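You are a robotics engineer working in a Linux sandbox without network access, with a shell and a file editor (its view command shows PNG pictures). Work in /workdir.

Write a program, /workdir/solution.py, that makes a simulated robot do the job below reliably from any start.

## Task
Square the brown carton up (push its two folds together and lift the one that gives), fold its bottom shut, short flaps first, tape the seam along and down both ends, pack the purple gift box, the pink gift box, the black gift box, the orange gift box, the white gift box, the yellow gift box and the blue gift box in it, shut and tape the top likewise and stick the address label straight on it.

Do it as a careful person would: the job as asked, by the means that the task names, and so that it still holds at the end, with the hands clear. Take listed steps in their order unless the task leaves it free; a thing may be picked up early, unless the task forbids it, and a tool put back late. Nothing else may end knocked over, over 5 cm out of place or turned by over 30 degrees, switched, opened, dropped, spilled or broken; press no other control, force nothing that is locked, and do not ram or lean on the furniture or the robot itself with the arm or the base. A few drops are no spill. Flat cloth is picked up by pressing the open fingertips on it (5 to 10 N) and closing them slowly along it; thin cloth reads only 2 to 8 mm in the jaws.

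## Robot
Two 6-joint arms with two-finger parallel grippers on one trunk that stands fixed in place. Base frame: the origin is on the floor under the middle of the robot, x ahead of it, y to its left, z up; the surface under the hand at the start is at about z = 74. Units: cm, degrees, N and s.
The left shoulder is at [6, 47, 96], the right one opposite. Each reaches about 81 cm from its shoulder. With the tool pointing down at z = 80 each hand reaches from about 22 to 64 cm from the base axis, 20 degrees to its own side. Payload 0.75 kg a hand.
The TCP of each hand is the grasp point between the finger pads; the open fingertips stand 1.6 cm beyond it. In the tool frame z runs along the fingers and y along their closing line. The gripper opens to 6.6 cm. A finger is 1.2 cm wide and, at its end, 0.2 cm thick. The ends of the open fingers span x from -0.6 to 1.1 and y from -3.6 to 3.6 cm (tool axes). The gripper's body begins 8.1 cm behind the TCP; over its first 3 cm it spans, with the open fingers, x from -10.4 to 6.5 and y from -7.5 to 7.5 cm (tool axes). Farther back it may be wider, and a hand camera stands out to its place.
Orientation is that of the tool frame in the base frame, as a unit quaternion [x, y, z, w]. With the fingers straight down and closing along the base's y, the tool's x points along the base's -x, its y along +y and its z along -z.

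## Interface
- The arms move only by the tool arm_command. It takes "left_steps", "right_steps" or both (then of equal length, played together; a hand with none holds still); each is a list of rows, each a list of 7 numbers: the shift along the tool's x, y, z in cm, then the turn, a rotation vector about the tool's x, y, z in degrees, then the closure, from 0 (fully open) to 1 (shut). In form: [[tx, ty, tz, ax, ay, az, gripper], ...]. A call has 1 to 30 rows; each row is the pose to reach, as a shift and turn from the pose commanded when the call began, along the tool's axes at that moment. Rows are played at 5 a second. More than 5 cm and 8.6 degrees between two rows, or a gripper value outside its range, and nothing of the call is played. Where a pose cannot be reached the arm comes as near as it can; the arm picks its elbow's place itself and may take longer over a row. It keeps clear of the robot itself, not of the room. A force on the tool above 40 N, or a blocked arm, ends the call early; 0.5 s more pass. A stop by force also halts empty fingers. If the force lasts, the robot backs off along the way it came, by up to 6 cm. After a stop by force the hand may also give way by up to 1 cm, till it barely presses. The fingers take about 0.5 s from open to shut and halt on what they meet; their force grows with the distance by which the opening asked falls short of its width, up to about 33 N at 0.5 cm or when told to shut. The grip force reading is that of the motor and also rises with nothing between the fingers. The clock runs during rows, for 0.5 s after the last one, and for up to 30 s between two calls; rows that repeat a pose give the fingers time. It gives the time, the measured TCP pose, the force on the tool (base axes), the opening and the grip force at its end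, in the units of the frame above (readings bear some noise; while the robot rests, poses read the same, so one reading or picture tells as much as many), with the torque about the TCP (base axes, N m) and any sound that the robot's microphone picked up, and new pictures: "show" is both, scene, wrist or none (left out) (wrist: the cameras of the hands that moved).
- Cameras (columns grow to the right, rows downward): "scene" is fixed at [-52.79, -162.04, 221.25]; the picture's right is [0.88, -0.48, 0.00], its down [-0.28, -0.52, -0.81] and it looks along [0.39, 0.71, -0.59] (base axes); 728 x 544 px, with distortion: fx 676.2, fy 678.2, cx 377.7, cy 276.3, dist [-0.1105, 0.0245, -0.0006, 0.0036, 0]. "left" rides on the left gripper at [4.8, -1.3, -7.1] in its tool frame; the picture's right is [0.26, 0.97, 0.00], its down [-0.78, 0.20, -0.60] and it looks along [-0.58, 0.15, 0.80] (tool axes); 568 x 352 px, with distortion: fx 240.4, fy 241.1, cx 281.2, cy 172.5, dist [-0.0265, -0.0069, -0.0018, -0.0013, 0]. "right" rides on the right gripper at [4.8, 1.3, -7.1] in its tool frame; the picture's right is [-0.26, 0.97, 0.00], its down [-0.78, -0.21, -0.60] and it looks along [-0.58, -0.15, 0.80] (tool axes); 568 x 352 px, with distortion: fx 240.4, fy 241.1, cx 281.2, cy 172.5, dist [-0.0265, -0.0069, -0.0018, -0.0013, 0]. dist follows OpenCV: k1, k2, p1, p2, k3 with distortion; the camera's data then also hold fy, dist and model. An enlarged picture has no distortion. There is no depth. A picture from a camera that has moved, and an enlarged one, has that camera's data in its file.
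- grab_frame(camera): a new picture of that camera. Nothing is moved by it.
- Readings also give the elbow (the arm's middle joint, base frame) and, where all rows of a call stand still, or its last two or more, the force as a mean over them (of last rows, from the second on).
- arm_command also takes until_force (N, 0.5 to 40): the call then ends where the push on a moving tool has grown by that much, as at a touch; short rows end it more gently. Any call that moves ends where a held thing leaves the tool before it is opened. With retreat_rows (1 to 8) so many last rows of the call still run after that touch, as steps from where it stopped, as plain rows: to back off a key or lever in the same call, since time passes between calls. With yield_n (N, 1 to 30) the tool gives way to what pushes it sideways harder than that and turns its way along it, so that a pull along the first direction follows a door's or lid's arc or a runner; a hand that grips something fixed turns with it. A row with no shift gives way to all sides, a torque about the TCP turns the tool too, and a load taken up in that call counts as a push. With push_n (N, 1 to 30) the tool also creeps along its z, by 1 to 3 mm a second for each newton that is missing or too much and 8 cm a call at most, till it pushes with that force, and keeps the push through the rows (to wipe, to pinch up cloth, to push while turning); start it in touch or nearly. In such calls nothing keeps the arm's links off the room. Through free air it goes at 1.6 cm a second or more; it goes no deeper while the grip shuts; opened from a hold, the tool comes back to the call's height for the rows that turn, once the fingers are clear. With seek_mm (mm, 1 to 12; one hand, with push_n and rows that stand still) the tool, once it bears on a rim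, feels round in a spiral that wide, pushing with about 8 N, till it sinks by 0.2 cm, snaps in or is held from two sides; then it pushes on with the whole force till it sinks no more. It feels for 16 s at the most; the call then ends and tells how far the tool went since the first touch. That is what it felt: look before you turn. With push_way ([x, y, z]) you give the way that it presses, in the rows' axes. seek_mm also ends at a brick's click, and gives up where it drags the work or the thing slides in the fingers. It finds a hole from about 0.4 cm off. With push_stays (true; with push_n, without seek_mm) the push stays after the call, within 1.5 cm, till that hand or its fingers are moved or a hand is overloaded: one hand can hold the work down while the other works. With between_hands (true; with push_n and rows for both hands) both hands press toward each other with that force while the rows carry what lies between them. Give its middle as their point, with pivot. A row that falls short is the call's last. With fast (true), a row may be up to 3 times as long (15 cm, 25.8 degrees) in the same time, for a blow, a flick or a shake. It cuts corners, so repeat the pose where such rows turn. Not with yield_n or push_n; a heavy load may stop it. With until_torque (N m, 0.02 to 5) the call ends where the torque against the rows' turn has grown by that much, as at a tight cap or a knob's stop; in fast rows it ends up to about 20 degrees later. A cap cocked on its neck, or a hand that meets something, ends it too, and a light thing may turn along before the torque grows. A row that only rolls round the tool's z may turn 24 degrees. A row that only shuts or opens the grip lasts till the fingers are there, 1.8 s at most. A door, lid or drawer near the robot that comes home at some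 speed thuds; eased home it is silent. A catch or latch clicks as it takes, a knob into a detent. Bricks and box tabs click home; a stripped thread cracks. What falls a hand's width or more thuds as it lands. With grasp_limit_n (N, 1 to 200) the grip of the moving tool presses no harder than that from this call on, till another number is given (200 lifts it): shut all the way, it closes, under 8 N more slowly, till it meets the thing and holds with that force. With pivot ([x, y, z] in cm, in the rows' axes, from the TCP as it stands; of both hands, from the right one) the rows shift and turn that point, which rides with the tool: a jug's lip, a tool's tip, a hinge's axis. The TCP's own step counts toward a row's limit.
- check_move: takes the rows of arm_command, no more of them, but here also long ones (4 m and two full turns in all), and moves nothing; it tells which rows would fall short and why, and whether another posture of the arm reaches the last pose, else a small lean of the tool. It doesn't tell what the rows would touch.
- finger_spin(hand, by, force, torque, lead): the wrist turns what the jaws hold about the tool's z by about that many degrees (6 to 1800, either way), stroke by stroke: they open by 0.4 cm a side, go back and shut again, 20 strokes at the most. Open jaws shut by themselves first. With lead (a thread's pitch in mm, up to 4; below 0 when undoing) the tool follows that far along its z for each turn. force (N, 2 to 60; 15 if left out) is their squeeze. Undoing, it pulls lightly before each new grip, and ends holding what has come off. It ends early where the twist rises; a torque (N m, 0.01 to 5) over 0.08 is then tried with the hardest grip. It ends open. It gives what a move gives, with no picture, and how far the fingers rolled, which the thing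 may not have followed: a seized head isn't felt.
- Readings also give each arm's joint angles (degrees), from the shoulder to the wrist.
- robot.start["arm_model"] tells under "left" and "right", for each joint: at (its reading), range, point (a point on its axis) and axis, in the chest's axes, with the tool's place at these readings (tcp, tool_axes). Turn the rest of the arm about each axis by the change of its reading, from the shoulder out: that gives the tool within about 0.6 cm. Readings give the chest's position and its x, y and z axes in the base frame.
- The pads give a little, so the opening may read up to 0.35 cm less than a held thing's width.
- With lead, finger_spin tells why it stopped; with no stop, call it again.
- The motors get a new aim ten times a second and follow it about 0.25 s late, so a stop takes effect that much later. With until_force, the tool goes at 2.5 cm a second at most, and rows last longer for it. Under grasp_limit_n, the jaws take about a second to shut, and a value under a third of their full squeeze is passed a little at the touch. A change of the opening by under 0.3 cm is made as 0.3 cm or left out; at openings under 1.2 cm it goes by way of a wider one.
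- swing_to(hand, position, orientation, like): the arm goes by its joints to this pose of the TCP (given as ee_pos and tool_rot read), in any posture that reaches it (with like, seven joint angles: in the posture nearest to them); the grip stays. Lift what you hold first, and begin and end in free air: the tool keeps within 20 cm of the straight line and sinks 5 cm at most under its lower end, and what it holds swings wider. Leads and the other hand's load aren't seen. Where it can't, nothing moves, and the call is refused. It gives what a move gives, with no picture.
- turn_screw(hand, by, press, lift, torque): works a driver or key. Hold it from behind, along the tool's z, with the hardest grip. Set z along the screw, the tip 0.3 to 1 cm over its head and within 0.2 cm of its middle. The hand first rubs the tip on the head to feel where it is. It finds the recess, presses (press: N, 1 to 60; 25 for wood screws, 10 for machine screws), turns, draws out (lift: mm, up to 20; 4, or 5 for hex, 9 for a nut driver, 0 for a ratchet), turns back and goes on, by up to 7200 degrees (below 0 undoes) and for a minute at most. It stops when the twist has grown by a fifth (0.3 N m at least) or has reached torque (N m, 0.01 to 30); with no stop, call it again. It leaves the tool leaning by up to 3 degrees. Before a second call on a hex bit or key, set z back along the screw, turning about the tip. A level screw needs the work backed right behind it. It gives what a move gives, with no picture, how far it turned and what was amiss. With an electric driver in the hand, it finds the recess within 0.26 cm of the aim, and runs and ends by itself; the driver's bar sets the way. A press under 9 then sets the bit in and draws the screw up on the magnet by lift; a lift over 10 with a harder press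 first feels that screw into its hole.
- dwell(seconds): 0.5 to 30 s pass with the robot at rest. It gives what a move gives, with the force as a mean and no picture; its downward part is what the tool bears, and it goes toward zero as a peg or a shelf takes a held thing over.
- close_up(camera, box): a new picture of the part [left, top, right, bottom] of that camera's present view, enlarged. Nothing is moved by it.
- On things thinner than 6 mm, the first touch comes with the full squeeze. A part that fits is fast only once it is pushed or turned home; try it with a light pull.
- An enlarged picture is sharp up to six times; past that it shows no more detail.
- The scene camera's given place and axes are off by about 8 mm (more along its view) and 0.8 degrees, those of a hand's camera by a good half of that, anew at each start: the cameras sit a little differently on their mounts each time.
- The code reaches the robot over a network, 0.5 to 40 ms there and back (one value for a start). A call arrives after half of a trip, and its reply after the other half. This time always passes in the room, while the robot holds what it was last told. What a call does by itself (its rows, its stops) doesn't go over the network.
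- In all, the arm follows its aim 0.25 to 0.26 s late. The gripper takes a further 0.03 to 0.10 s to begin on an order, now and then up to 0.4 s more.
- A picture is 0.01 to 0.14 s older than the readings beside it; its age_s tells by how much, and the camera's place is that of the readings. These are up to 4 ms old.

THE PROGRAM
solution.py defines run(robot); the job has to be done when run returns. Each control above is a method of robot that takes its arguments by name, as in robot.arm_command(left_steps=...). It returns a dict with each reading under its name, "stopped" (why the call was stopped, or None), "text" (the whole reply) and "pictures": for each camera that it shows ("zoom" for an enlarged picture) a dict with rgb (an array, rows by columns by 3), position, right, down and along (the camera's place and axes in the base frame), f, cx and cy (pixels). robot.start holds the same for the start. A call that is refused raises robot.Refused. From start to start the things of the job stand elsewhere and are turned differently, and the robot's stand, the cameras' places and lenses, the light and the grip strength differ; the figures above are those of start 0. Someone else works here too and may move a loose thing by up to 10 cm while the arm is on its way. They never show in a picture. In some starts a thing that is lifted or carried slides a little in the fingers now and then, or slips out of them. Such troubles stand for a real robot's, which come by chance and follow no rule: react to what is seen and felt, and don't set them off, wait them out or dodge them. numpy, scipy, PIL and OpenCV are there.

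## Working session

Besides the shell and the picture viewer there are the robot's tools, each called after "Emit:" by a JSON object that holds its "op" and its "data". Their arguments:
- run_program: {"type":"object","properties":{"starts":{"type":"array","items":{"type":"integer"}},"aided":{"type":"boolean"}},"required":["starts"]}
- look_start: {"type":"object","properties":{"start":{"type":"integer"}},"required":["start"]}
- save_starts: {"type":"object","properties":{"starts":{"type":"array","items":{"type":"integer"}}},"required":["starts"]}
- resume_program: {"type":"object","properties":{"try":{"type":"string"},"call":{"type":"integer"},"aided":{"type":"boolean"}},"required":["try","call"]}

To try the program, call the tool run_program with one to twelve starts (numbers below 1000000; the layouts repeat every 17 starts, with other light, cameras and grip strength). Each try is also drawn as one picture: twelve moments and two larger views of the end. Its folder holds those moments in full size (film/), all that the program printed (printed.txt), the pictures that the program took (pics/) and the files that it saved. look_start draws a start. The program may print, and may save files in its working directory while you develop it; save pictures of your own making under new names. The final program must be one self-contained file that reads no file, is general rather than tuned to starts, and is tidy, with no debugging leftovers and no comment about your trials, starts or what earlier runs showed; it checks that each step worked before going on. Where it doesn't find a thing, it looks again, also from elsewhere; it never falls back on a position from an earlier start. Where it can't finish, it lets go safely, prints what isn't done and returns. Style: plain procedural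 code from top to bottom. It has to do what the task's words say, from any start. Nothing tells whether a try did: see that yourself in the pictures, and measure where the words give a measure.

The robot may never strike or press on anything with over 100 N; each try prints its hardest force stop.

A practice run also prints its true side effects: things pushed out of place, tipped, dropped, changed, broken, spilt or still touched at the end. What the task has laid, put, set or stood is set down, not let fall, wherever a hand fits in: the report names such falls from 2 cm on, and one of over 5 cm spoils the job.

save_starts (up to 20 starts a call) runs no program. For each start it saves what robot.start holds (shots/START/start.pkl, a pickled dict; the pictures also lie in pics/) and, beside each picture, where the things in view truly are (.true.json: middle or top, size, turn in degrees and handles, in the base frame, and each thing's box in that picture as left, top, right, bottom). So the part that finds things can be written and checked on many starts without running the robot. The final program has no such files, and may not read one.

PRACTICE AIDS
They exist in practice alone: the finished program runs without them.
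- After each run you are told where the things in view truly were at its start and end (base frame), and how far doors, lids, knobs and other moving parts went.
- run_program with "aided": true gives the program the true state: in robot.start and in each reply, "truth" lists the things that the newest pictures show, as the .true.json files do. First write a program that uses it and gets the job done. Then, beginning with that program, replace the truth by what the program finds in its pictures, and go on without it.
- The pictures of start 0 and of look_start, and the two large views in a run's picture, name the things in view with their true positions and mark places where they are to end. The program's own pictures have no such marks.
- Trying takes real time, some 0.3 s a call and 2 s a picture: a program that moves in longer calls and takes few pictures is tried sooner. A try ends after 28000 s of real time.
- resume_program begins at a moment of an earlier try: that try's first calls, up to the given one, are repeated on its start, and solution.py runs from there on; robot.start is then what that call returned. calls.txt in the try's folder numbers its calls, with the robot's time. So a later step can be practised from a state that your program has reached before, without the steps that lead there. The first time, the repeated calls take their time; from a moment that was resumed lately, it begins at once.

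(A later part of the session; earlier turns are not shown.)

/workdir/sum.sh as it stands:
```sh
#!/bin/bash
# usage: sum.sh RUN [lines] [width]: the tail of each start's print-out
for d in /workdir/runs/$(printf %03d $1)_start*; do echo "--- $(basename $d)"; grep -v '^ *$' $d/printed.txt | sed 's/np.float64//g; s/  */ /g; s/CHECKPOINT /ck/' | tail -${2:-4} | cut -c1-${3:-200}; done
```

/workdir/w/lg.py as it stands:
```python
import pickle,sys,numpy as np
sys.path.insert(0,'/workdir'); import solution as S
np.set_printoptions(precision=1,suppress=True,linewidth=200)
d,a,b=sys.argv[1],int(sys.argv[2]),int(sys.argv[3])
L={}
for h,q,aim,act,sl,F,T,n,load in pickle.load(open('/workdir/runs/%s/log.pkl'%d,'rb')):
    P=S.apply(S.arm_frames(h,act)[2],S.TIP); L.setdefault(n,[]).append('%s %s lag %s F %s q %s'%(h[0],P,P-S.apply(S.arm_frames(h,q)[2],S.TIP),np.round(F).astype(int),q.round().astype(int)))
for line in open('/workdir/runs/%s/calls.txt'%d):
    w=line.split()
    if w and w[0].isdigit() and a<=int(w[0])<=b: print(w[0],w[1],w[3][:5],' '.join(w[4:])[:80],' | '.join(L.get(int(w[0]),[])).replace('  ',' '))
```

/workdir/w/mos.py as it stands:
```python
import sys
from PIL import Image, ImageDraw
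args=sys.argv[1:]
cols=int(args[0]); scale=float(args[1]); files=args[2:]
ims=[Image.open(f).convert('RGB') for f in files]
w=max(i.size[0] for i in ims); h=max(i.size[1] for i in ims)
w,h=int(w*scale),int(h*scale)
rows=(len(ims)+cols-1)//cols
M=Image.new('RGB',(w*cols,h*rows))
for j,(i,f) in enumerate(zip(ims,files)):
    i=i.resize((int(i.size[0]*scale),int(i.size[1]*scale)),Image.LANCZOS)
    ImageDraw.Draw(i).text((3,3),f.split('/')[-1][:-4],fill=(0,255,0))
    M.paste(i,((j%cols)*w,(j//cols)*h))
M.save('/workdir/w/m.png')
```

Emit:
{"op": "run_program", "data": {"starts": [0,2,3,4,5,6,7,11], "aided": true}}

```text
start 0: the program ran to its end; ended at 1057 s after 636 calls; force stops 0; side effects: none; picture: runs/106_start0/film.png
truly, at the start (base frame, cm): brown carton middle [34.0, 2.7, 74.2], turned -77.0 degrees; purple gift box middle [23.3, 26.1, 75.9], turned -62.0 degrees; brown carton inside top [29.6, 1.6, 82.8], turned -77.0 degrees; pink gift box middle [35.6, 21.8, 75.9], turned -55.0 degrees; black gift box middle [25.1, 36.5, 75.9], turned -173.0 degrees; orange gift box middle [33.1, 44.6, 75.9], turned 172.0 degrees; white gift box middle [57.9, -38.8, 75.9], turned 178.0 degrees; yellow gift box middle [51.6, -47.1, 75.9], turned 105.0 degrees; blue gift box middle [41.3, -46.8, 75.9], turned -99.0 degrees; address label middle [48.1, 31.1, 81.5], turned -94.0 degrees; brown carton left top flap middle [41.9, 8.1, 74.9], turned to 0.0 degrees (shut 90.0, open 0.0); label feeder middle [50.7, 30.8, 77.7], turned -94.0 degrees; brown carton left wall middle [33.2, 6.1, 74.9], turned to 2.0 degrees (shut 90.0, open 0.0); brown carton back wall middle [37.9, -13.9, 75.2], turned to 178.0 degrees (shut 90.0, open 0.0);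 brown carton front top flap middle [43.1, 4.8, 74.2], turned to 0.0 degrees (shut 90.0, open 0.0); brown carton back bottom flap middle [28.7, -16.0, 75.2], turned to 0.0 degrees (shut 90.0, open 0.0)
truly, at the end (base frame, cm): brown carton middle [43.9, 3.8, 79.2], turned -49.0 degrees; address label middle [40.0, 1.0, 84.5], turned -139.0 degrees; label feeder middle [50.7, 30.8, 77.7], turned -94.0 degrees; red tape gun middle [36.3, -33.9, 76.9], turned -7.0 degrees; brown carton left top flap middle [32.6, 3.8, 83.9], turned to 90.0 degrees (shut 90.0, open 0.0); brown carton front top flap middle [40.7, 0.9, 84.3], turned to 90.3 degrees (shut 90.0, open 0.0); brown carton back wall middle [31.4, -8.2, 79.2], turned to 92.3 degrees (shut 90.0, open 0.0); brown carton back top flap middle [34.6, -5.3, 84.3], turned to 90.1 degrees (shut 90.0, open 0.0); brown carton right top flap middle [42.8, -8.3, 83.0], turned to 101.9 degrees (shut 90.0, open 0.0); brown carton right wall middle [45.7, -11.3, 79.2], turned to 87.7 degrees (shut 90.0, open 0.0); red spring middle [26.7, -62.0, 75.0], turned -90.0 degrees; brown carton back bottom flap middle [34.6, -5.3, 74.2], turned to 90.0 degrees (shut 90.0, open 0.0); tall bronze bearing middle [36.2, -62.0, 75.3], turned -90.0 degrees; red spring middle [26.7, -67.2, 75.0], turned -20.0 degrees; low brass bearing middle [36.2, -68.0, 74.8], turned -87.0 degrees
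truly, parts that move: brown carton left top flap turns from 90 (shut) to 0 (open) degrees: 0 at the start, 0 to 100.1 on the way, 90 at the end; brown carton left wall turns from 90 (shut) to 0 (open) degrees: 2 at the start, 2 to 135 on the way, 87.7 at the end; brown carton back wall turns from 90 (shut) to 0 (open) degrees: 178 at the start, 45 to 178 on the way, 92.3 at the end; brown carton front top flap turns from 90 (shut) to 0 (open) degrees: 0 at the start, -80.4 to 90.3 on the way, 90.3 at the end; brown carton back bottom flap turns from 90 (shut) to 0 (open) degrees: 0 at the start, -7 to 90.6 on the way, 90 at the end; brown carton right bottom flap turns from 90 (shut) to 0 (open) degrees: -0 at the start, -0 to 162.7 on the way, 89.7 at the end; brown carton back top flap turns from 90 (shut) to 0 (open) degrees: 0 at the start, -78.8 to 90.6 on the way, 90.1 at the end; brown carton left bottom flap turns from 90 (shut) to 0 (open) degrees: 0 at the start, 0 to 162.5 on the way, 89.7 at the end

start 2: the program ran to its end; ended at 713 s after 426 calls; force stops 1, the hardest at 40 N; side effects: none; picture: runs/106_start2/film.png
truly, at the start (base frame, cm): brown carton middle [35.0, 10.5, 74.2], turned -87.0 degrees; purple gift box middle [31.8, 29.1, 75.9], turned -179.0 degrees; brown carton inside top [30.6, 10.3, 82.8], turned -87.0 degrees; pink gift box middle [31.4, 37.3, 75.9], turned -99.0 degrees; black gift box middle [55.4, 19.6, 75.9], turned -118.0 degrees; orange gift box middle [27.0, 49.0, 75.9], turned -161.0 degrees; white gift box middle [31.1, -44.7, 75.9], turned 70.0 degrees; yellow gift box middle [57.7, -18.4, 75.9], turned -91.0 degrees; blue gift box middle [53.0, -41.2, 75.9], turned -175.0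 degrees; address label middle [44.8, 34.6, 81.5], turned -102.0 degrees; label feeder middle [47.4, 34.0, 77.7], turned -102.0 degrees; brown carton back bottom flap middle [26.5, -6.9, 75.2], turned to 0.0 degrees (shut 90.0, open 0.0); brown carton back wall middle [35.8, -6.5, 75.2], turned to 178.0 degrees (shut 90.0, open 0.0); brown carton right bottom flap middle [27.0, -10.4, 74.5], turned to -0.0 degrees (shut 90.0, open 0.0); brown carton right wall middle [36.0, -10.0, 74.5], turned to 2.0 degrees (shut 90.0, open 0.0); brown carton front bottom flap middle [25.7, 10.1, 74.2], turned to 0.0 degrees (shut 90.0, open 0.0)
truly, at the end (base frame, cm): brown carton middle [42.6, 3.6, 79.2], turned -47.0 degrees; brown carton inside top [36.2, -2.3, 74.8], turned -47.0 degrees; pink gift box middle [30.3, -0.8, 76.6], turned 136.0 degrees; black gift box middle [39.8, -1.7, 76.6], turned -46.0 degrees; orange gift box middle [35.3, -6.1, 76.6], turned -137.0 degrees; white gift box middle [35.1, 4.3, 80.4], turned -47.0 degrees; yellow gift box middle [30.4, -0.4, 80.4], turned -137.0 degrees; blue gift box middle [36.2, -2.4, 80.1], turned -48.0 degrees; address label middle [44.8, 34.6, 81.5], turned -102.0 degrees; brown carton left top flap middle [28.2, 6.4, 88.2], turned to 0.3 degrees (shut 90.0, open 0.0); brown carton front top flap middle [44.7, 5.6, 87.5], turned to -42.8 degrees (shut 90.0, open 0.0); label feeder middle [47.4, 34.0, 77.7], turned -102.0 degrees; red spring middle [31.7, -57.0, 75.0], turned -90.0 degrees; brown carton left wall middle [28.2, 6.4, 79.2], turned to 87.7 degrees (shut 90.0, open 0.0); tall bronze bearing middle [41.2, -57.0, 75.3], turned -90.0 degrees; red spring middle [31.7, -62.2, 75.0], turned -20.0 degrees
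truly, parts that move: brown carton back bottom flap turns from 90 (shut) to 0 (open) degrees: 0 at the start, -4 to 90.6 on the way, 90.3 at the end; brown carton back wall turns from 90 (shut) to 0 (open) degrees: 178 at the start, 45 to 178 on the way, 92.3 at the end; brown carton right bottom flap turns from 90 (shut) to 0 (open) degrees: -0 at the start, -0 to 163.2 on the way, 91.3 at the end; brown carton right wall turns from 90 (shut) to 0 (open) degrees: 2 at the start, 2 to 135 on the way, 87.7 at the end; brown carton front bottom flap turns from 90 (shut) to 0 (open) degrees: 0 at the start, -1.5 to 90.6 on the way, 90.3 at the end; brown carton left bottom flap turns from 90 (shut) to 0 (open) degrees: 0 at the start, 0 to 162.3 on the way, 90 at the end; brown carton left wall turns from 90 (shut) to 0 (open) degrees: 2 at the start, 2 to 135 on the way, 87.7 at the end; brown carton left top flap turns from 90 (shut) to 0 (open) degrees: 0 at the start, 0 to 0.3 on the way, 0.3 at the end

start 3: the program ran to its end; ended at 941 s after 567 calls; force stops 0; side effects: none; picture: runs/106_start3/film.png
truly, at the start (base frame, cm): brown carton middle [44.7, 7.5, 74.2], turned -90.0 degrees; purple gift box middle [29.1, 28.2, 75.9], turned 43.0 degrees; brown carton inside top [40.2, 7.5, 82.8], turned -90.0 degrees; pink gift box middle [43.8, 35.4, 75.9], turned 57.0 degrees; black gift box middle [47.3, 26.9, 75.9], turned 132.0 degrees; orange gift box middle [38.2, 45.4, 75.9], turned -161.0 degrees; white gift box middle [40.8, -47.3, 75.9], turned -148.0 degrees; yellow gift box middle [50.3, -52.8, 75.9], turned 74.0 degrees; blue gift box middle [66.9, -32.2, 75.9], turned 7.0 degrees; address label middle [56.2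, 31.0, 81.5], turned -90.0 degrees; label feeder middle [58.8, 31.0, 77.7], turned -90.0 degrees; brown carton back bottom flap middle [35.3, -9.5, 75.2], turned to 0.0 degrees (shut 90.0, open 0.0); brown carton right bottom flap middle [35.7, -13.0, 74.5], turned to -0.0 degrees (shut 90.0, open 0.0); brown carton left wall middle [44.7, 11.0, 74.9], turned to 2.0 degrees (shut 90.0, open 0.0); brown carton left bottom flap middle [35.7, 11.0, 74.9], turned to 0.0 degrees (shut 90.0, open 0.0); brown carton back wall middle [44.7, -9.5, 75.2], turned to 178.0 degrees (shut 90.0, open 0.0)
truly, at the end (base frame, cm): brown carton middle [45.0, 6.0, 79.2], turned -46.0 degrees; address label middle [41.7, 2.0, 84.5], turned -135.0 degrees; brown carton left top flap middle [33.6, 5.4, 83.9], turned to 89.9 degrees (shut 90.0, open 0.0); brown carton front top flap middle [41.9, 3.0, 84.3], turned to 90.1 degrees (shut 90.0, open 0.0); label feeder middle [58.8, 31.0, 77.7], turned -90.0 degrees; red tape gun middle [46.8, -32.1, 76.9], turned 4.0 degrees; brown carton back top flap middle [36.1, -3.6, 84.3], turned to 90.2 degrees (shut 90.0, open 0.0); brown carton back wall middle [33.0, -6.6, 79.2], turned to 92.2 degrees (shut 90.0, open 0.0); brown carton right top flap middle [44.5, -6.1, 82.9], turned to 103.3 degrees (shut 90.0, open 0.0); brown carton right wall middle [47.5, -9.0, 79.2], turned to 87.8 degrees (shut 90.0, open 0.0); brown carton back bottom flap middle [36.1, -3.6, 74.2], turned to 90.0 degrees (shut 90.0, open 0.0); red spring middle [36.7, -62.0, 75.0], turned -90.0 degrees; tall bronze bearing middle [46.2, -62.0, 75.3], turned -90.0 degrees; red spring middle [36.7, -67.2, 75.0], turned -20.0 degrees
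truly, parts that move: brown carton back bottom flap turns from 90 (shut) to 0 (open) degrees: 0 at the start, -5.6 to 90.6 on the way, 90 at the end; brown carton right bottom flap turns from 90 (shut) to 0 (open) degrees: -0 at the start, -0 to 163 on the way, 89.7 at the end; brown carton left wall turns from 90 (shut) to 0 (open) degrees: 2 at the start, 2 to 135 on the way, 87.8 at the end; brown carton left bottom flap turns from 90 (shut) to 0 (open) degrees: 0 at the start, 0 to 162.5 on the way, 89.7 at the end; brown carton back wall turns from 90 (shut) to 0 (open) degrees: 178 at the start, 45 to 178 on the way, 92.2 at the end; brown carton right wall turns from 90 (shut) to 0 (open) degrees: 2 at the start, 2 to 135 on the way, 87.8 at the end; brown carton front bottom flap turns from 90 (shut) to 0 (open) degrees: 0 at the start, -1.5 to 90.6 on the way, 90 at the end; brown carton back top flap turns from 90 (shut) to 0 (open) degrees: 0 at the start, -81.2 to 90.6 on the way, 90.2 at the end

start 4: the program ran to its end; ended at 1016 s after 601 calls; force stops 0; side effects: none; picture: runs/106_start4/film.png
truly, at the start (base frame, cm): brown carton middle [49.7, 2.5, 74.2], turned -90.0 degrees; purple gift box middle [34.4, 19.1, 75.9], turned -100.0 degrees; brown carton inside top [45.2, 2.5, 82.8], turned -90.0 degrees; pink gift box middle [53.7, 35.1, 75.9], turned -176.0 degrees; black gift box middle [50.8, 21.8, 75.9], turned -122.0 degrees; orange gift box middle [42.2, 23.1, 75.9], turned -117.0 degrees; white gift box middle [42.0, -54.1, 75.9], turned 75.0 degrees; yellow gift box middle [56.1, -57.3, 75.9], turned -148.0 degrees; blue gift box middle [68.8, -55.2, 75.9], turned 67.0 degrees; address label middle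 [61.2, 26.0, 81.5], turned -90.0 degrees; brown carton back bottom flap middle [40.3, -14.5, 75.2], turned to 0.0 degrees (shut 90.0, open 0.0); brown carton back wall middle [49.7, -14.5, 75.2], turned to 178.0 degrees (shut 90.0, open 0.0); brown carton left bottom flap middle [40.7, 6.0, 74.9], turned to 0.0 degrees (shut 90.0, open 0.0); brown carton front bottom flap middle [40.3, 2.5, 74.2], turned to 0.0 degrees (shut 90.0, open 0.0); brown carton left wall middle [49.7, 6.0, 74.9], turned to 2.0 degrees (shut 90.0, open 0.0); brown carton back top flap middle [59.1, -14.5, 75.2], turned to 0.0 degrees (shut 90.0, open 0.0)
truly, at the end (base frame, cm): brown carton middle [44.6, 1.9, 79.2], turned -51.0 degrees; address label middle [41.3, -1.7, 84.5], turned -140.0 degrees; brown carton left top flap middle [33.3, 2.4, 83.9], turned to 89.9 degrees (shut 90.0, open 0.0); brown carton left wall middle [30.4, 5.6, 79.2], turned to 87.7 degrees (shut 90.0, open 0.0); brown carton front top flap middle [41.3, -0.8, 84.3], turned to 90.2 degrees (shut 90.0, open 0.0); brown carton back top flap middle [34.9, -6.8, 84.3], turned to 90.2 degrees (shut 90.0, open 0.0); brown carton back wall middle [31.5, -9.5, 79.2], turned to 92.3 degrees (shut 90.0, open 0.0); brown carton right top flap middle [43.0, -10.1, 83.0], turned to 102.8 degrees (shut 90.0, open 0.0); brown carton right wall middle [45.7, -13.3, 79.2], turned to 87.7 degrees (shut 90.0, open 0.0); label feeder middle [63.8, 26.0, 77.7], turned -90.0 degrees; red tape gun middle [52.1, -37.4, 76.9], turned 4.0 degrees
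truly, parts that move: brown carton back bottom flap turns from 90 (shut) to 0 (open) degrees: 0 at the start, -4.7 to 90.6 on the way, 90 at the end; brown carton back wall turns from 90 (shut) to 0 (open) degrees: 178 at the start, 45 to 178 on the way, 92.3 at the end; brown carton left bottom flap turns from 90 (shut) to 0 (open) degrees: 0 at the start, -0.1 to 162.5 on the way, 89.7 at the end; brown carton front bottom flap turns from 90 (shut) to 0 (open) degrees: 0 at the start, -1.5 to 90.6 on the way, 90 at the end; brown carton left wall turns from 90 (shut) to 0 (open) degrees: 2 at the start, 2 to 135 on the way, 87.7 at the end; brown carton back top flap turns from 90 (shut) to 0 (open) degrees: 0 at the start, -79.6 to 90.6 on the way, 90.2 at the end; brown carton left top flap turns from 90 (shut) to 0 (open) degrees: 0 at the start, 0 to 100.1 on the way, 89.9 at the end; brown carton front top flap turns from 90 (shut) to 0 (open) degrees: 0 at the start, -79.5 to 90.3 on the way, 90.2 at the end

start 5: the program ran to its end; ended at 390 s after 225 calls; force stops 0; side effects: none; picture: runs/106_start5/film.png
truly, at the start (base frame, cm): purple gift box middle [26.6, 20.2, 75.9], turned -87.0 degrees; brown carton inside top [35.2, 2.5, 82.8], turned -90.0 degrees; pink gift box middle [24.4, 28.7, 75.9], turned 148.0 degrees; black gift box middle [58.2, 0.0, 75.9], turned -158.0 degrees; orange gift box middle [38.0, 39.8, 75.9], turned -177.0 degrees; white gift box middle [43.0, -51.0, 75.9], turned -14.0 degrees; yellow gift box middle [32.4, -56.6, 75.9], turned 162.0 degrees; blue gift box middle [55.4, -55.3, 75.9], turned 118.0 degrees; address label middle [51.2, 26.0, 81.5], turned -90.0 degrees; brown carton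 left bottom flap middle [30.7, 6.0, 74.9], turned to 0.0 degrees (shut 90.0, open 0.0); brown carton left wall middle [39.7, 6.0, 74.9], turned to 2.0 degrees (shut 90.0, open 0.0); brown carton front bottom flap middle [30.3, 2.5, 74.2], turned to 0.0 degrees (shut 90.0, open 0.0); brown carton left top flap middle [48.7, 6.0, 74.9], turned to 0.0 degrees (shut 90.0, open 0.0); brown carton front top flap middle [49.1, 2.5, 74.2], turned to 0.0 degrees (shut 90.0, open 0.0); brown carton back bottom flap middle [30.3, -14.5, 75.2], turned to 0.0 degrees (shut 90.0, open 0.0); brown carton back wall middle [39.7, -14.5, 75.2], turned to 178.0 degrees (shut 90.0, open 0.0)
truly, at the end (base frame, cm): brown carton middle [54.6, -33.6, 74.2], turned -91.0 degrees; purple gift box middle [26.6, 20.2, 75.9], turned -87.0 degrees; brown carton inside top [50.2, -33.5, 82.8], turned -91.0 degrees; pink gift box middle [24.4, 28.7, 75.9], turned 148.0 degrees; black gift box middle [51.3, 41.6, 75.9], turned 165.0 degrees; orange gift box middle [38.0, 39.8, 75.9], turned -177.0 degrees; white gift box middle [42.5, -52.7, 75.9], turned -8.0 degrees; yellow gift box middle [32.4, -56.6, 75.9], turned 162.0 degrees; blue gift box middle [55.4, -55.3, 75.9], turned 118.0 degrees; address label middle [51.2, 26.0, 81.5], turned -90.0 degrees; brown carton back bottom flap middle [45.3, -33.1, 91.9], turned to -4.6 degrees (shut 90.0, open 0.0); brown carton back wall middle [54.7, -33.3, 91.5], turned to 89.2 degrees (shut 90.0, open 0.0)
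truly, parts that move: brown carton left bottom flap turns from 90 (shut) to 0 (open) degrees: 0 at the start, 0 to 162.7 on the way, 95 at the end; brown carton left wall turns from 90 (shut) to 0 (open) degrees: 2 at the start, 2 to 135 on the way, 90.8 at the end; brown carton front bottom flap turns from 90 (shut) to 0 (open) degrees: 0 at the start, -24.6 to 90.6 on the way, 0.9 at the end; brown carton left top flap turns from 90 (shut) to 0 (open) degrees: 0 at the start, 0 to 0 on the way, -0 at the end; brown carton front top flap turns from 90 (shut) to 0 (open) degrees: 0 at the start, 0 to 0 on the way, 0 at the end; brown carton back bottom flap turns from 90 (shut) to 0 (open) degrees: 0 at the start, -5 to 91.2 on the way, -4.6 at the end; brown carton back wall turns from 90 (shut) to 0 (open) degrees: 178 at the start, 45 to 178 on the way, 89.2 at the end; brown carton back top flap turns from 90 (shut) to 0 (open) degrees: 0 at the start, 0 to 2.8 on the way, 2.8 at the end

start 6: the program ran to its end; ended at 1116 s after 673 calls; force stops 0; side effects: none; picture: runs/106_start6/film.png
truly, at the start (base frame, cm): purple gift box middle [32.7, 23.0, 75.9], turned -93.0 degrees; pink gift box middle [33.0, 36.4, 75.9], turned -125.0 degrees; black gift box middle [45.3, 20.3, 75.9], turned -109.0 degrees; orange gift box middle [41.0, 36.2, 75.9], turned 102.0 degrees; white gift box middle [66.3, -52.6, 75.9], turned 94.0 degrees; yellow gift box middle [50.9, -59.0, 75.9], turned -167.0 degrees; blue gift box middle [47.9, -50.2, 75.9], turned 120.0 degrees; address label middle [56.2, 26.0, 81.5], turned -90.0 degrees; brown carton left bottom flap middle [35.7, 6.0, 74.9], turned to 0.0 degrees (shut 90.0, open 0.0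); brown carton right wall middle [44.7, -18.0, 74.5], turned to 2.0 degrees (shut 90.0, open 0.0); brown carton back wall middle [44.7, -14.5, 75.2], turned to 178.0 degrees (shut 90.0, open 0.0); brown carton right bottom flap middle [35.7, -18.0, 74.5], turned to -0.0 degrees (shut 90.0, open 0.0); brown carton front bottom flap middle [35.3, 2.5, 74.2], turned to 0.0 degrees (shut 90.0, open 0.0); brown carton back bottom flap middle [35.3, -14.5, 75.2], turned to 0.0 degrees (shut 90.0, open 0.0); red tape gun middle [45.6, -37.6, 76.9], turned 2.0 degrees; brown carton left wall middle [44.7, 6.0, 74.9], turned to 2.0 degrees (shut 90.0, open 0.0)
truly, at the end (base frame, cm): address label middle [41.3, 1.6, 84.5], turned -138.0 degrees; brown carton left wall middle [30.1, 8.4, 79.3], turned to 87.8 degrees (shut 90.0, open 0.0); brown carton front top flap middle [41.2, 2.3, 84.3], turned to 90.1 degrees (shut 90.0, open 0.0); label feeder middle [58.8, 26.0, 77.7], turned -90.0 degrees; red tape gun middle [47.4, -37.1, 76.9], turned 3.0 degrees; brown carton back wall middle [31.7, -6.7, 79.3], turned to 92.2 degrees (shut 90.0, open 0.0); brown carton back top flap middle [35.0, -3.9, 84.3], turned to 90.2 degrees (shut 90.0, open 0.0); brown carton right top flap middle [43.1, -7.0, 83.1], turned to 100.8 degrees (shut 90.0, open 0.0); brown carton right wall middle [46.0, -10.1, 79.3], turned to 87.8 degrees (shut 90.0, open 0.0); brown carton back bottom flap middle [34.9, -3.9, 74.2], turned to 89.9 degrees (shut 90.0, open 0.0); red spring middle [36.7, -67.0, 75.0], turned -90.0 degrees
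truly, parts that move: brown carton left bottom flap turns from 90 (shut) to 0 (open) degrees: 0 at the start, 0 to 162.3 on the way, 89.7 at the end; brown carton right wall turns from 90 (shut) to 0 (open) degrees: 2 at the start, 2 to 135 on the way, 87.8 at the end; brown carton back wall turns from 90 (shut) to 0 (open) degrees: 178 at the start, 45 to 178 on the way, 92.2 at the end; brown carton right bottom flap turns from 90 (shut) to 0 (open) degrees: -0 at the start, -0 to 162.9 on the way, 89.7 at the end; brown carton front bottom flap turns from 90 (shut) to 0 (open) degrees: 0 at the start, 0 to 90.5 on the way, 89.9 at the end; brown carton back bottom flap turns from 90 (shut) to 0 (open) degrees: 0 at the start, -4.3 to 90.5 on the way, 89.9 at the end; brown carton left wall turns from 90 (shut) to 0 (open) degrees: 2 at the start, 2 to 135 on the way, 87.8 at the end; brown carton right top flap turns from 90 (shut) to 0 (open) degrees: -0 at the start, -0 to 165.8 on the way, 100.8 at the end

start 7: the program ran to its end; ended at 1100 s after 659 calls; force stops 1, the hardest at 40 N; side effects: none; picture: runs/106_start7/film.png
truly, at the start (base frame, cm): purple gift box middle [26.1, 29.6, 75.9], turned -142.0 degrees; brown carton inside top [30.6, 5.5, 82.8], turned -91.0 degrees; pink gift box middle [28.9, 42.7, 75.9], turned 164.0 degrees; black gift box middle [42.0, 24.6, 75.9], turned 43.0 degrees; orange gift box middle [38.4, 36.3, 75.9], turned 101.0 degrees; white gift box middle [46.4, -51.6, 75.9], turned 138.0 degrees; yellow gift box middle [57.4, -51.5, 75.9], turned 12.0 degrees; blue gift box middle [37.9, -51.8, 75.9], turned 98.0 degrees; address label middle [57.4, 27.1, 81.5], turned -67.0 degrees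; brown carton right top flap middle [43.7, -15.2, 74.5], turned to -0.0 degrees (shut 90.0, open 0.0); brown carton back top flap middle [44.2, -11.7, 75.2], turned to 0.0 degrees (shut 90.0, open 0.0); red tape gun middle [45.7, -32.9, 76.9], turned 30.0 degrees; brown carton back wall middle [34.8, -11.5, 75.2], turned to 178.0 degrees (shut 90.0, open 0.0); brown carton left wall middle [35.2, 9.0, 74.9], turned to 2.0 degrees (shut 90.0, open 0.0); brown carton left bottom flap middle [26.2, 9.1, 74.9], turned to 0.0 degrees (shut 90.0, open 0.0); brown carton left top flap middle [44.2, 8.8, 74.9], turned to 0.0 degrees (shut 90.0, open 0.0)
truly, at the end (base frame, cm): brown carton middle [45.8, 3.8, 79.2], turned -53.0 degrees; address label middle [42.3, 0.2, 84.5], turned -143.0 degrees; brown carton left top flap middle [34.4, 4.7, 83.9], turned to 89.9 degrees (shut 90.0, open 0.0); brown carton left wall middle [31.7, 8.1, 79.2], turned to 87.8 degrees (shut 90.0, open 0.0); brown carton front top flap middle [42.3, 1.2, 84.3], turned to 90.2 degrees (shut 90.0, open 0.0); label feeder middle [59.8, 28.1, 77.7], turned -67.0 degrees; red tape gun middle [47.0, -32.0, 76.9], turned 30.0 degrees; brown carton back top flap middle [35.7, -4.5, 84.3], turned to 90.2 degrees (shut 90.0, open 0.0); brown carton back wall middle [32.2, -7.1, 79.2], turned to 92.2 degrees (shut 90.0, open 0.0); brown carton right top flap middle [43.6, -8.1, 83.1], turned to 100.8 degrees (shut 90.0, open 0.0); brown carton right wall middle [46.3, -11.4, 79.2], turned to 87.8 degrees (shut 90.0, open 0.0); red spring middle [31.7, -62.0, 75.0], turned -90.0 degrees; brown carton back bottom flap middle [35.7, -4.5, 74.2], turned to 90.0 degrees (shut 90.0, open 0.0); tall bronze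 bearing middle [41.2, -62.0, 75.3], turned -90.0 degrees; red spring middle [31.7, -67.2, 75.0], turned -20.0 degrees
truly, parts that move: brown carton right top flap turns from 90 (shut) to 0 (open) degrees: -0 at the start, -0 to 166.1 on the way, 100.8 at the end; brown carton back top flap turns from 90 (shut) to 0 (open) degrees: 0 at the start, -80.3 to 90.6 on the way, 90.2 at the end; brown carton back wall turns from 90 (shut) to 0 (open) degrees: 178 at the start, 45 to 178 on the way, 92.2 at the end; brown carton left wall turns from 90 (shut) to 0 (open) degrees: 2 at the start, 2 to 135 on the way, 87.8 at the end; brown carton left bottom flap turns from 90 (shut) to 0 (open) degrees: 0 at the start, 0 to 162.6 on the way, 89.7 at the end; brown carton left top flap turns from 90 (shut) to 0 (open) degrees: 0 at the start, 0 to 100.1 on the way, 89.9 at the end; brown carton right bottom flap turns from 90 (shut) to 0 (open) degrees: -0 at the start, -0 to 163.1 on the way, 89.7 at the end; brown carton back bottom flap turns from 90 (shut) to 0 (open) degrees: 0 at the start, -4.2 to 90.6 on the way, 90 at the end

start 11: the program ran to its end; ended at 709 s after 420 calls; force stops 0; side effects: order box was dropped, not set down; blue gift box was let fall 19 cm into its place; picture: runs/106_start11/film.png
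truly, at the start (base frame, cm): purple gift box middle [38.9, 48.1, 75.9], turned -180.0 degrees; brown carton inside top [30.8, 10.0, 82.8], turned -68.0 degrees; pink gift box middle [26.5, 36.0, 75.9], turned -167.0 degrees; black gift box middle [54.3, 16.5, 75.9], turned 94.0 degrees; orange gift box middle [37.5, 36.9, 75.9], turned -27.0 degrees; white gift box middle [36.2, -45.2, 75.9], turned -84.0 degrees; yellow gift box middle [72.6, -36.1, 75.9], turned 73.0 degrees; blue gift box middle [65.0, -26.1, 75.9], turned -179.0 degrees; address label middle [50.6, 34.7, 81.5], turned -83.0 degrees; brown carton left top flap middle [42.1, 18.2, 74.9], turned to 0.0 degrees (shut 90.0, open 0.0); brown carton back bottom flap middle [32.5, -7.6, 75.2], turned to 0.0 degrees (shut 90.0, open 0.0); brown carton left wall middle [33.7, 14.9, 74.9], turned to 2.0 degrees (shut 90.0, open 0.0); label feeder middle [53.2, 35.0, 77.7], turned -83.0 degrees; brown carton right bottom flap middle [34.2, -10.8, 74.5], turned to -0.0 degrees (shut 90.0, open 0.0); brown carton front top flap middle [43.7, 15.1, 74.2], turned to 0.0 degrees (shut 90.0, open 0.0); brown carton back wall middle [41.2, -4.2, 75.2], turned to 178.0 degrees (shut 90.0, open 0.0)
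truly, at the end (base frame, cm): brown carton middle [43.2, 3.5, 79.2], turned -50.0 degrees; purple gift box middle [36.5, 4.9, 76.6], turned 138.0 degrees; brown carton inside top [36.6, -2.1, 74.8], turned -50.0 degrees; pink gift box middle [31.0, -0.3, 76.6], turned 131.0 degrees; black gift box middle [40.2, -1.8, 76.5], turned -50.0 degrees; orange gift box middle [35.5, -5.9, 76.5], turned -50.0 degrees; white gift box middle [35.8, 4.8, 80.4], turned -138.0 degrees; yellow gift box middle [30.6, 0.6, 80.4], turned -150.0 degrees; blue gift box middle [58.7, -20.1, 76.5], turned 141.0 degrees; address label middle [50.6, 34.7, 81.5], turned -83.0 degrees; brown carton right top flap middle [44.6, -11.7, 88.2], turned to 0.0 degrees (shut 90.0, open 0.0); brown carton back top flap middle [27.9, -10.1, 87.3], turned to -46.5 degrees (shut 90.0, open 0.0); brown carton left top flap middle [29.0, 7.1, 88.2], turned to -0.0 degrees (shut 90.0, open 0.0); brown carton front top flap middle [45.6, 5.4, 87.4], turned to -44.6 degrees (shut 90.0, open 0.0)
truly, parts that move: brown carton left top flap turns from 90 (shut) to 0 (open) degrees: 0 at the start, 0 to 0 on the way, -0 at the end; brown carton back bottom flap turns from 90 (shut) to 0 (open) degrees: 0 at the start, -5.7 to 90.6 on the way, 90.2 at the end; brown carton left wall turns from 90 (shut) to 0 (open) degrees: 2 at the start, 2 to 135 on the way, 87.7 at the end; brown carton right bottom flap turns from 90 (shut) to 0 (open) degrees: -0 at the start, -0 to 163.5 on the way, 90 at the end; brown carton front top flap turns from 90 (shut) to 0 (open) degrees: 0 at the start, -80.3 to 0.6 on the way, -44.6 at the end; brown carton back wall turns from 90 (shut) to 0 (open) degrees: 178 at the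 start, 45 to 178 on the way, 92.3 at the end; brown carton right wall turns from 90 (shut) to 0 (open) degrees: 2 at the start, 2 to 135 on the way, 87.7 at the end; brown carton front bottom flap turns from 90 (shut) to 0 (open) degrees: 0 at the start, 0 to 90.6 on the way, 90.3 at the end
```

```bash
cd /workdir; ./sum.sh 106 5 190; grep -a -h "stopped\|LOST" runs/106_start*/printed.txt | cut -c1-150
```

```text
--- 106_start0
lies [ 1.6 -0.2 -1. 8.2] 0.5
inspect [ 37.9 -2.4 -48.5 -1.8 89.8 90.7 98.2 103.7] [(0.68)]
lies [ 1.4 -0.1 -0.9 7.6] 0.51
== 11 stick_label t=1048 ck630
ALL DONE
--- 106_start11
stopped: stopped (right hand): the held thing left the tool; the commanded pose is now the measured one
LOST blue
TROUBLE 413 the right hand cannot get there ['whole', 'pack_all', 'pack', 'move_aside', 'take_gift', 'set_out', 'choose']
ck413
While clearing the left hand: the left hand cannot reach [ 34. 28. 127.]
--- 106_start2
packed blue [-0.5 -0. -0.1 0.9] 0.78
inspect [ 37.4 -2.6 -47.3 -2.5 -45.1 -42.1 0.6 -0.5] [(0.72)]
== 8 pack_all t=694 ck416
TROUBLE 418 the hands cannot get there together ['whole', 'fold_top_flaps', 'fold_short_top_flaps', 'set_out_both']
ck418
--- 106_start3
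label [-0.4 0.2 -1. -1.1 13. ] 0.64
inspect [ 38.9 -0.5 -46.2 -2.9 90.6 91.5 99.6 103.8] [(0.56)]
lies [0.1 0.2 0.4 5.2] 0.49
== 11 stick_label t=932 ck558
ALL DONE
--- 106_start4
label [-0.1 0.1 -1. -1.6 13.2] 0.59
inspect [ 38.1 -3.8 -51.2 -2.6 87.4 84.2 97.9 102.6] [(0.61)]
lies [ 0.1 -0.1 0.6 6.1] 0.48
== 11 stick_label t=1006 ck593
ALL DONE
--- 106_start5
glance [ 38.1 -1.9 -52.5 1.1 87. 89.1 106.8 107.5] 0.43
gun [143.4 1.1 1.2 1. -1.2] 0.62
gun [143.4 1.1 1.6 -1.4 -0.6] 0.6
TROUBLE 217 the tape gun is not to be found ['whole', 'tape_shut', 'tape_seam', 'put_gun_back', 'find_again']
ck217
--- 106_start6
label [-0.4 -0.1 -1.2 -2.3 12.3] 0.72
inspect [ 37.5 -1.4 -48.6 -1.6 90.7 91.6 98.3 102.3] [(0.45)]
lies [ 0.2 -0.4 -0.4 6.8] 0.44
== 11 stick_label t=1106 ck663
ALL DONE
--- 106_start7
label [-0.3 -0.2 -0.7 -0.8 10.5] 0.76
inspect [ 39. -1.5 -52.7 -2. 90.5 90.2 98.5 103.4] [(0.65)]
lies [-0.1 -0.1 0.3 3.1] 0.7
== 11 stick_label t=1091 ck649
ALL DONE
stopped: stopped in row 8 (left hand): the force on the tool changed by as much as was asked; the commanded pose now lies on the row's line, as far al
stopped: stopped in row 14 (right hand): the force on the tool changed by as much as was asked; the commanded pose now lies on the row's line, as far 
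stopped: stopped in row 8 (left hand): the force on the tool changed by as much as was asked; the commanded pose now lies on the row's line, as far al
stopped: stopped in row 8 (left hand): the force on the tool changed by as much as was asked; the commanded pose now lies on the row's line, as far al
stopped: stopped in row 14 (right hand): the force on the tool changed by as much as was asked; the commanded pose now lies on the row's line, as far 
401 swing_to stopped stopped (right hand): the held thing left the tool; the commanded pose is now the measured one
stopped: stopped (right hand): the held thing left the tool; the commanded pose is now the measured one
LOST blue
stopped: stopped in row 8 (left hand): the force on the tool changed by as much as was asked; the commanded pose now lies on the row's line, as far al
stopped: stopped in row 14 (right hand): the force on the tool changed by as much as was asked; the commanded pose now lies on the row's line, as far 
stopped: stopped in row 2 (right hand): the force on the tool passed its limit at 40 N (the readings are from after the stop); the commanded pose is n
stopped: stopped in row 14 (right hand): the force on the tool changed by as much as was asked; the commanded pose now lies on the row's line, as far 
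stopped: stopped in row 14 (right hand): the force on the tool changed by as much as was asked; the commanded pose now lies on the row's line, as far 
stopped: stopped in row 8 (left hand): the force on the tool changed by as much as was asked; the commanded pose now lies on the row's line, as far al
stopped: stopped in row 8 (left hand): the force on the tool changed by as much as was asked; the commanded pose now lies on the row's line, as far al
stopped: stopped in row 14 (right hand): the force on the tool changed by as much as was asked; the commanded pose now lies on the row's line, as far 
stopped: stopped in row 2 (right hand): the force on the tool passed its limit at 40 N (the readings are from after the stop); the commanded pose is n
```

```bash
cd /workdir; python3 w/lg.py 106_start11 388 412 | cut -c1-170; ls runs/106_start11/*.png | tail -14 | xargs -n1 basename | tr '\n' ' '; ls runs/106_start11/[lr]39*.png runs/106_start11/[lr]40*.png
```

```text
388 655.3 swing  
389 655.3 grab_  
390 655.5 close  
391 657.6 arm_c  
392 658.3 swing  
393 660.3 arm_c  
394 670.2 swing  
395 671.2 swing  
396 671.2 grab_  
397 673.1 arm_c  r [ 65.3 -26.7 75.5] lag [ 0. -0.1 -0.2] F [-10 -4  3] q [19 59 49 -1 57 2]
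398 675.4 arm_c  
399 676.8 arm_c  r [ 65.3 -26.9 82.7] lag [-0. -0.3 -0.1] F [ 0 0 -3] q [19 54 46 -1 65 2]
400 676.8 grab_  
401 687.9 swing  
402 688.6 swing  
403 689.3 swing  
404 691.0 swing  
405 692.6 arm_c  
406 693.6 arm_c  r [36.7 -3.2 99.8] lag [ 0.  0.1 -0.2] F [ 0 0 -3] q [ 61 23 70 -17 72 118] | r [36.7 -3.2 99.8] lag [ 0.  0.1 -0.2] F [ 0 0 -3] q [ 61 23 70 -17 72 118]
407 695.8 swing  
408 695.9 grab_  
409 696.0 close  
410 698.0 arm_c  
411 698.7 swing  
412 701.2 arm_c  
z197.png z202.png z211.png z217.png z234.png z250.png z262.png z283.png z305.png z327.png z349.png z369.png z390.png z409.png runs/106_start11/r396.png
runs/106_start11/r400.png
runs/106_start11/r408.png
```

```bash
cd /workdir; grep -a "^ *\(39[45]\|40[0-4]\) " runs/106_start11/calls.txt | cut -c1-400; python3 w/mos.py 2 0.8 runs/106_start11/r396.png runs/106_start11/r400.png runs/106_start11/r408.png runs/106_start11/z409.png; ls runs/106_start11/film | head -20
```

```text
394 670.2 s swing_to
395 671.2 s swing_to
400 676.8 s grab_frame
401 687.9 s swing_to
402 688.6 s swing_to
403 689.3 s swing_to
404 691.0 s swing_to
00_0s.png
01_23s.png
02_61s.png
03_118s.png
04_154s.png
05_203s.png
06_265s.png
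07_331s.png
08_407s.png
09_507s.png
10_625s.png
11_709s.png
```

View /workdir/w/m.png

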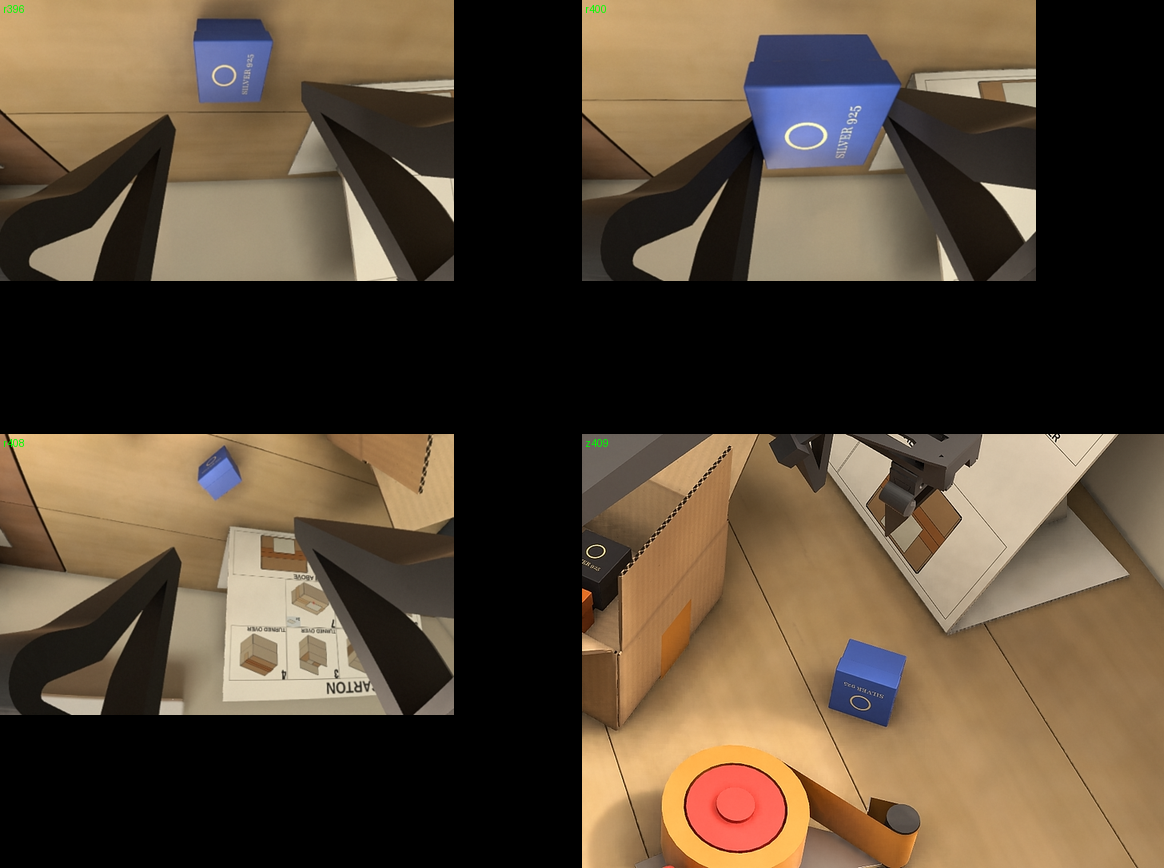

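```bash
cd /workdir; cat src/shapes.py; grep -n "^def find_gifts" -B22 -A50 src/survey.py
```

```text
# ---------------------------------------------------------------- the things

GIFT = vec(5.0, 5.0, 3.8)
ROLLER, ROLL, HANDLE = vec(14.15, -5.1, 0.0), vec(3.67, 0.92, 0.0), vec(-8.9, -1.72, 0.0)


def gift_pose(x, y, yaw, tipped=False):
    """The middle of a gift box's underside; a tipped box lies on its side, with its top toward -y."""
    return flat_pose(x, y, yaw) @ (pose((0, GIFT[2] / 2, GIFT[1] / 2), rot_x(90)) if tipped else np.eye(4))


def gift_at(B):
    return [block(B, GIFT * (-0.5, -0.5, 0), GIFT * (0.5, 0.5, 1))]


def gift_solids(*place):
    return gift_at(gift_pose(*place))


def flat_solids(x, y, yaw):
    """The flat carton about the middle of the long wall that it lies on: x toward its right fold."""
    T = flat_pose(x, y, yaw)
    return [block(T, (5.25, -13.65, 1.0), (29.1, 13.65, 1.37)),
            block(T @ pose((-12, 0, 0.55), rot_y(-2)), (-0.1, -13.3, -0.17), (16.75, 13.3, 0.17))]


def gun_solids(T):
    """The tape gun about its middle: x from the handle to the roller, z along the roll's axis, away from the side plate."""
    angles = np.radians(np.arange(16) // 4 * 90 + np.tile((10, 35, 55, 80), 4))
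    ring = np.column_stack([np.cos(angles), np.sin(angles)])
    handle = prism(T @ pose(HANDLE, np.roll(np.eye(3), 1, 0)), 0.7 * ring + np.sign(ring) * (0.45, 0.9), -6.35, 6.35)
    plate = prism(T, [(-3.8, -3.1), (9.6, -4.55), (9.6, -1.5), (3.7, 2.6), (-3.8, 2.25)], -2.9, -2.65)
    return [handle, drum(T, ROLL, 5.4, -2.4, 2.4), drum(T, ROLL, 3.78, 2.3, 2.42), drum(T, ROLLER, 1.2, -2.6, 2.6, 16), plate]


def lying_gun_solids(x, y, yaw):
    return gun_solids(flat_pose(x, y, yaw, TABLE + 2.9))


def feeder_solids(x, y, yaw):
    """The feeder, and the label that it offers toward its -y."""
    T = flat_pose(x, y, yaw)
    return [block(T, (-5.9, -5.0, 0), (5.9, 5.8, 7.3)), block(T, (-3.8, -8.3, 7.48), (3.8, 3.1, 7.5))]


def easel_solids(x, y, yaw):
    return [block(flat_pose(x, y, yaw) @ pose((0, 0, 0), rot_y(28.5)), (0, -21.1, 0), (0.3, 21.1, 30.3))]
166-def gift_tint(views, place, others):
167-    """The tint of a gift box, set against the table's."""
168-    T, found, weights = gift_pose(*place), [], []
169-    skin = [rot_z(90 * k) @ point for k in range(4) for point in ((1.8, 1.8, 3.8), (1.9, 0, 3.8), (2.5, -1.3, 2.4), (2.5, 1.3, 2.4))]
170-    for view in views:
171-        points = apply(T, skin)
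172-        tints, fair = tints_at(view, points[~hidden(points, view["eye"][:3, 3], gift_solids(*place) + list(others))])
173-        table = tints_at(view, PLAN[30:200:8, 56:-56:8].reshape(-1, 3) + TABLE * UP)[0]
174-        brown = table[is_brown(table)]
175-        found.append(tints - (np.median(brown, 0) if len(brown) > 10 else vec(0.2, -0.35, 5.0)))
176-        weights.append(0.15 + fair)
177-    return np.average(np.vstack(found), 0, np.concatenate(weights))
178-
179-
180-def unlikeness(tint, colour):
181-    """How far a tint is from the colour, which may show paler or deeper."""
182-    hue, light = np.array(TINTS[colour][:2]) - GREY, TINTS[colour][2]
183-    depth = np.clip((tint[:2] - GREY) @ hue / (hue @ hue), 0.6, 1.6)
184-    off = (tint[:2] - GREY - depth * hue) / (0.07 + 0.1 * depth * np.linalg.norm(hue))
185-    return np.sqrt(off @ off + ((tint[2] - light) / 0.35) ** 2)
186-
187-
188:def find_gifts(views, names, others, near=(50, 0), reach=70, fallen=False):
189-    """The places of those of these gift boxes that show. One that has fallen may lie on its side."""
190-    fits, boxes = [], []
191-    for tipped in ((), (1,))[:1 + fallen]:
192-        model = lambda *place: gift_solids(*place, *tipped)
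193-        for rough, score in spot(views, model, GIFT[2 - len(tipped)], range(0, 90 + 90 * len(tipped), 6), others, near, reach, len(names) + 5):
194-            best = seeing(views, rough, others)
195-            if best and score > 0.25:
196-                place, _, share = fit_edges(best, lambda x: model(*x), rough, (1, 1, 10), (4, 3, 2), others=others)
197-                fits.append((vec(*place, *tipped), score + share, gift_tint(best, (*place, *tipped), others)))
198-    for fit in sorted(fits, key=lambda fit: -fit[1]):
199-        boxes += [fit] * all(np.linalg.norm(fit[0][:2] - box[0][:2]) > 3 for box in boxes)
200-    merits = np.array([[score - 0.12 * unlikeness(tint, name) for _, score, tint in boxes] + [0.8] * len(names) for name in names])
201-    return {names[i]: boxes[k][0] for i, k in zip(*linear_sum_assignment(merits, maximize=True)) if k < len(boxes)}
202-
203-
204-def find(views, name, others, near=(50, 0), reach=70, yaws=None):
205-    """The place of the tape gun, the feeder, the flat carton or the easel, or None."""
206-    height, turns, least = OUTLINES[name]
207-    found = []
208-    for rough, score in spot(views, MODELS[name], height, yaws or turns, others, near, reach, 3):
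209-        place, _, share = fit_edges(views, lambda x: MODELS[name](*x), rough, (1, 1, 5), (4, 3, 2), others=others)
210-        found.append((score + share, place, score))
211-    merit, place, _ = max(found, key=lambda item: item[0])
212-    return place if merit > least else None
213-
214-
215-def find_things(views):
216-    """Notes the places of the things that show, the large ones first, since they hide the others."""
217-    rough = search(views, easel_solids, varied(vec(68, -4, 0), 2, range(-24, 25, 4)), 16, 1.5)[0]
218-    rough = search(views, easel_solids, varied(rough, 2, range(-3, 4)), 2, 0.5)[0]
219-    PLACES.clear()
220-    PLACES["easel"] = fit_edges(views, lambda x: easel_solids(*x), rough, (1, 1, 3))[0]
221-    for name in ("feeder", "gun", "carton"):
222-        others = solids_at(PLACES) + stand_solids()
223-        PLACES.update(find_gifts(views, GIFTS, others) if name == "carton" else {})
224-        place = find(views, name, others)
225-        PLACES.update({} if place is None else {name: place})
226-
227-
228-def solids_at(places):
229-    return [solid for name, place in places.items() for solid in MODELS[name](*place)]
230-
231-
232-def calibrate(views):
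233-    """Learns how the arms and the cameras are off from what the views share, finds the things, and fits all of it at once."""
234-    errors = np.zeros(36)
235-    rig(views, errors)
236-    pairs, lines = pair_up(views)
237-
238-    def misses(numbers):
```

```bash
cd /workdir; grep -a -v '^ *$' runs/106_start5/printed.txt | sed 's/np.float64//g; s/  */ /g' | tail -14 | cut -c1-170; python3 w/lg.py 106_start5 150 200 | grep "arm_c.*lag" | cut -c1-150; ls runs/106_start5/*.png | xargs -n1 basename | sort -k1.2 | tail -32 | tr '\n' ' '
```

```text
inspect [ 37.7 -2.5 -49.4 -2.6 1. -1.1 -2.6 2.5] [(0.55), (0.17)]
== 2 stand_up t=205 CHECKPOINT 109
inspect [ 37.8 -2.3 -50.5 1.8 -1.2 -1.5 106.8 107.8] [(0.7)]
== 3 crease_short_flaps t=236 CHECKPOINT 122
== 4 fold_long_flaps t=259 CHECKPOINT 131
gun [147.3 0.7 1.3 -0.1 -0. ] 0.62
gun [148.5 0.7 1.3 -0.3 0.3] 0.74
gun [153. 0.1 1.2 -0.4 0.6] 0.53
glance [ 38. -1.9 -52.3 1.5 91.2 90.2 106.7 107.8] 0.68
glance [ 38.1 -1.9 -52.5 1.1 87. 89.1 106.8 107.5] 0.43
gun [143.4 1.1 1.2 1. -1.2] 0.62
gun [143.4 1.1 1.6 -1.4 -0.6] 0.6
TROUBLE 217 the tape gun is not to be found ['whole', 'tape_shut', 'tape_seam', 'put_gun_back', 'find_again']
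CHECKPOINT 217
151 291.9 arm_c  r [ 30.1  8.6 117.7] lag [ 0.1 0.5 -0.2] F [-1 2 -8] q [ 76 17 61 -34 53 49]
157 296.9 arm_c  r [ 32.4  4.5 116.5] lag [-0. -0.2 2.7] F [1 6 8] q [ 72  9 83 -46 37 66]
158 298.1 arm_c  r [ 31.7  5.8 116.5] lag [ 0.3 -0.3 1.8] F [ 0 -8 -1] q [ 74 11 79 -46 40 66]
159 299.2 arm_c  r [ 32.3  4.8 116.5] lag [-0.3 0.1 1.8] F [2 9 4] q [ 72  9 82 -44 38 64]
160 300.7 arm_c  l [51.3 -0. 96.3] lag [-0.1 -0.2 0.2] F [-12  8 -1] q [ 32 55 31 46 78 107]
161 303.3 arm_c  r [ 32.8  4.2 116.5] lag [ 0. -0.1 2.7] F [2 7 8] q [ 71  8 84 -46 36 66]
162 304.2 arm_c  r [ 32.6  4.1 116.6] lag [-0.3 -0.1 1.9] F [-1 -5 -6] q [ 71  8 82 -44 38 64]
163 305.8 arm_c  r [ 34.6  1.9 116.4] lag [-0.2 0.2 1.7] F [2 8 4] q [ 67  5 87 -41 34 60]
164 307.9 arm_c  r [ 38.  -2.3 116.4] lag [-0.1 0.3 1.7] F [3 8 5] q [ 60  0 92 -33 29 50]
165 309.8 arm_c  r [ 40.9 -6.2 116.3] lag [-0.2 0.3 1.6] F [2 6 4] q [ 52 -3 96 -20 25 35]
166 312.0 arm_c  r [ 44.1 -10.2 116.4] lag [-0.1 0.3 1.7] F [5 5 5] q [44 -4 98 -2 23 15]
167 313.3 arm_c  r [ 45.6 -12.2 116.3] lag [-0.1 0.2 1.6] F [2 2 2] q [40 -5 98 7 23 5]
168 315.0 arm_c  r [ 46.3 -12. 118.7] lag [ 0.2 -0.  0.4] F [-5 -5 -7] q [40 -4 90 6 30 7]
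174 324.1 arm_c  l [30.6 8. 90. ] lag [-0.1 0.1 0. ] F [-4 5 -1] q [ 60  7 118 -12 21 17]
181 335.9 arm_c  r [ 59.7 -28.1 101. ] lag [0. 0.6 1.3] F [-9 2 0] q [ -2 32 86 85 70 -45]
188 343.8 arm_c  r [ 52.2 -38.8 101.2] lag [0.7 0.1 4.1] F [-1 -1 23] q [ 17  0 138 28 -34 -18]
189 348.5 arm_c  r [ 34.7 -39.3 77.8] lag [0.4 0.2 0.7] F [-11 -1 12] q [ 19  8 148 130  -7 -114]
191 351.2 arm_c  r [ 34. -39.6 84.6] lag [-0.3 -0.1 -0.5] F [-1 0 -7] q [ 19  -9 144 167 -27 -153]
l142.png z143.png r147.png l148.png z149.png r152.png l153.png z154.png l155.png z156.png l169.png z170.png r178.png l179.png z180.png r183.png l184.png z185.png r192.png z193.png r196.png z197.png r199.png l203.png r206.png z208.png r210.png l212.png r215.png z217.png s218.png film.png 
```

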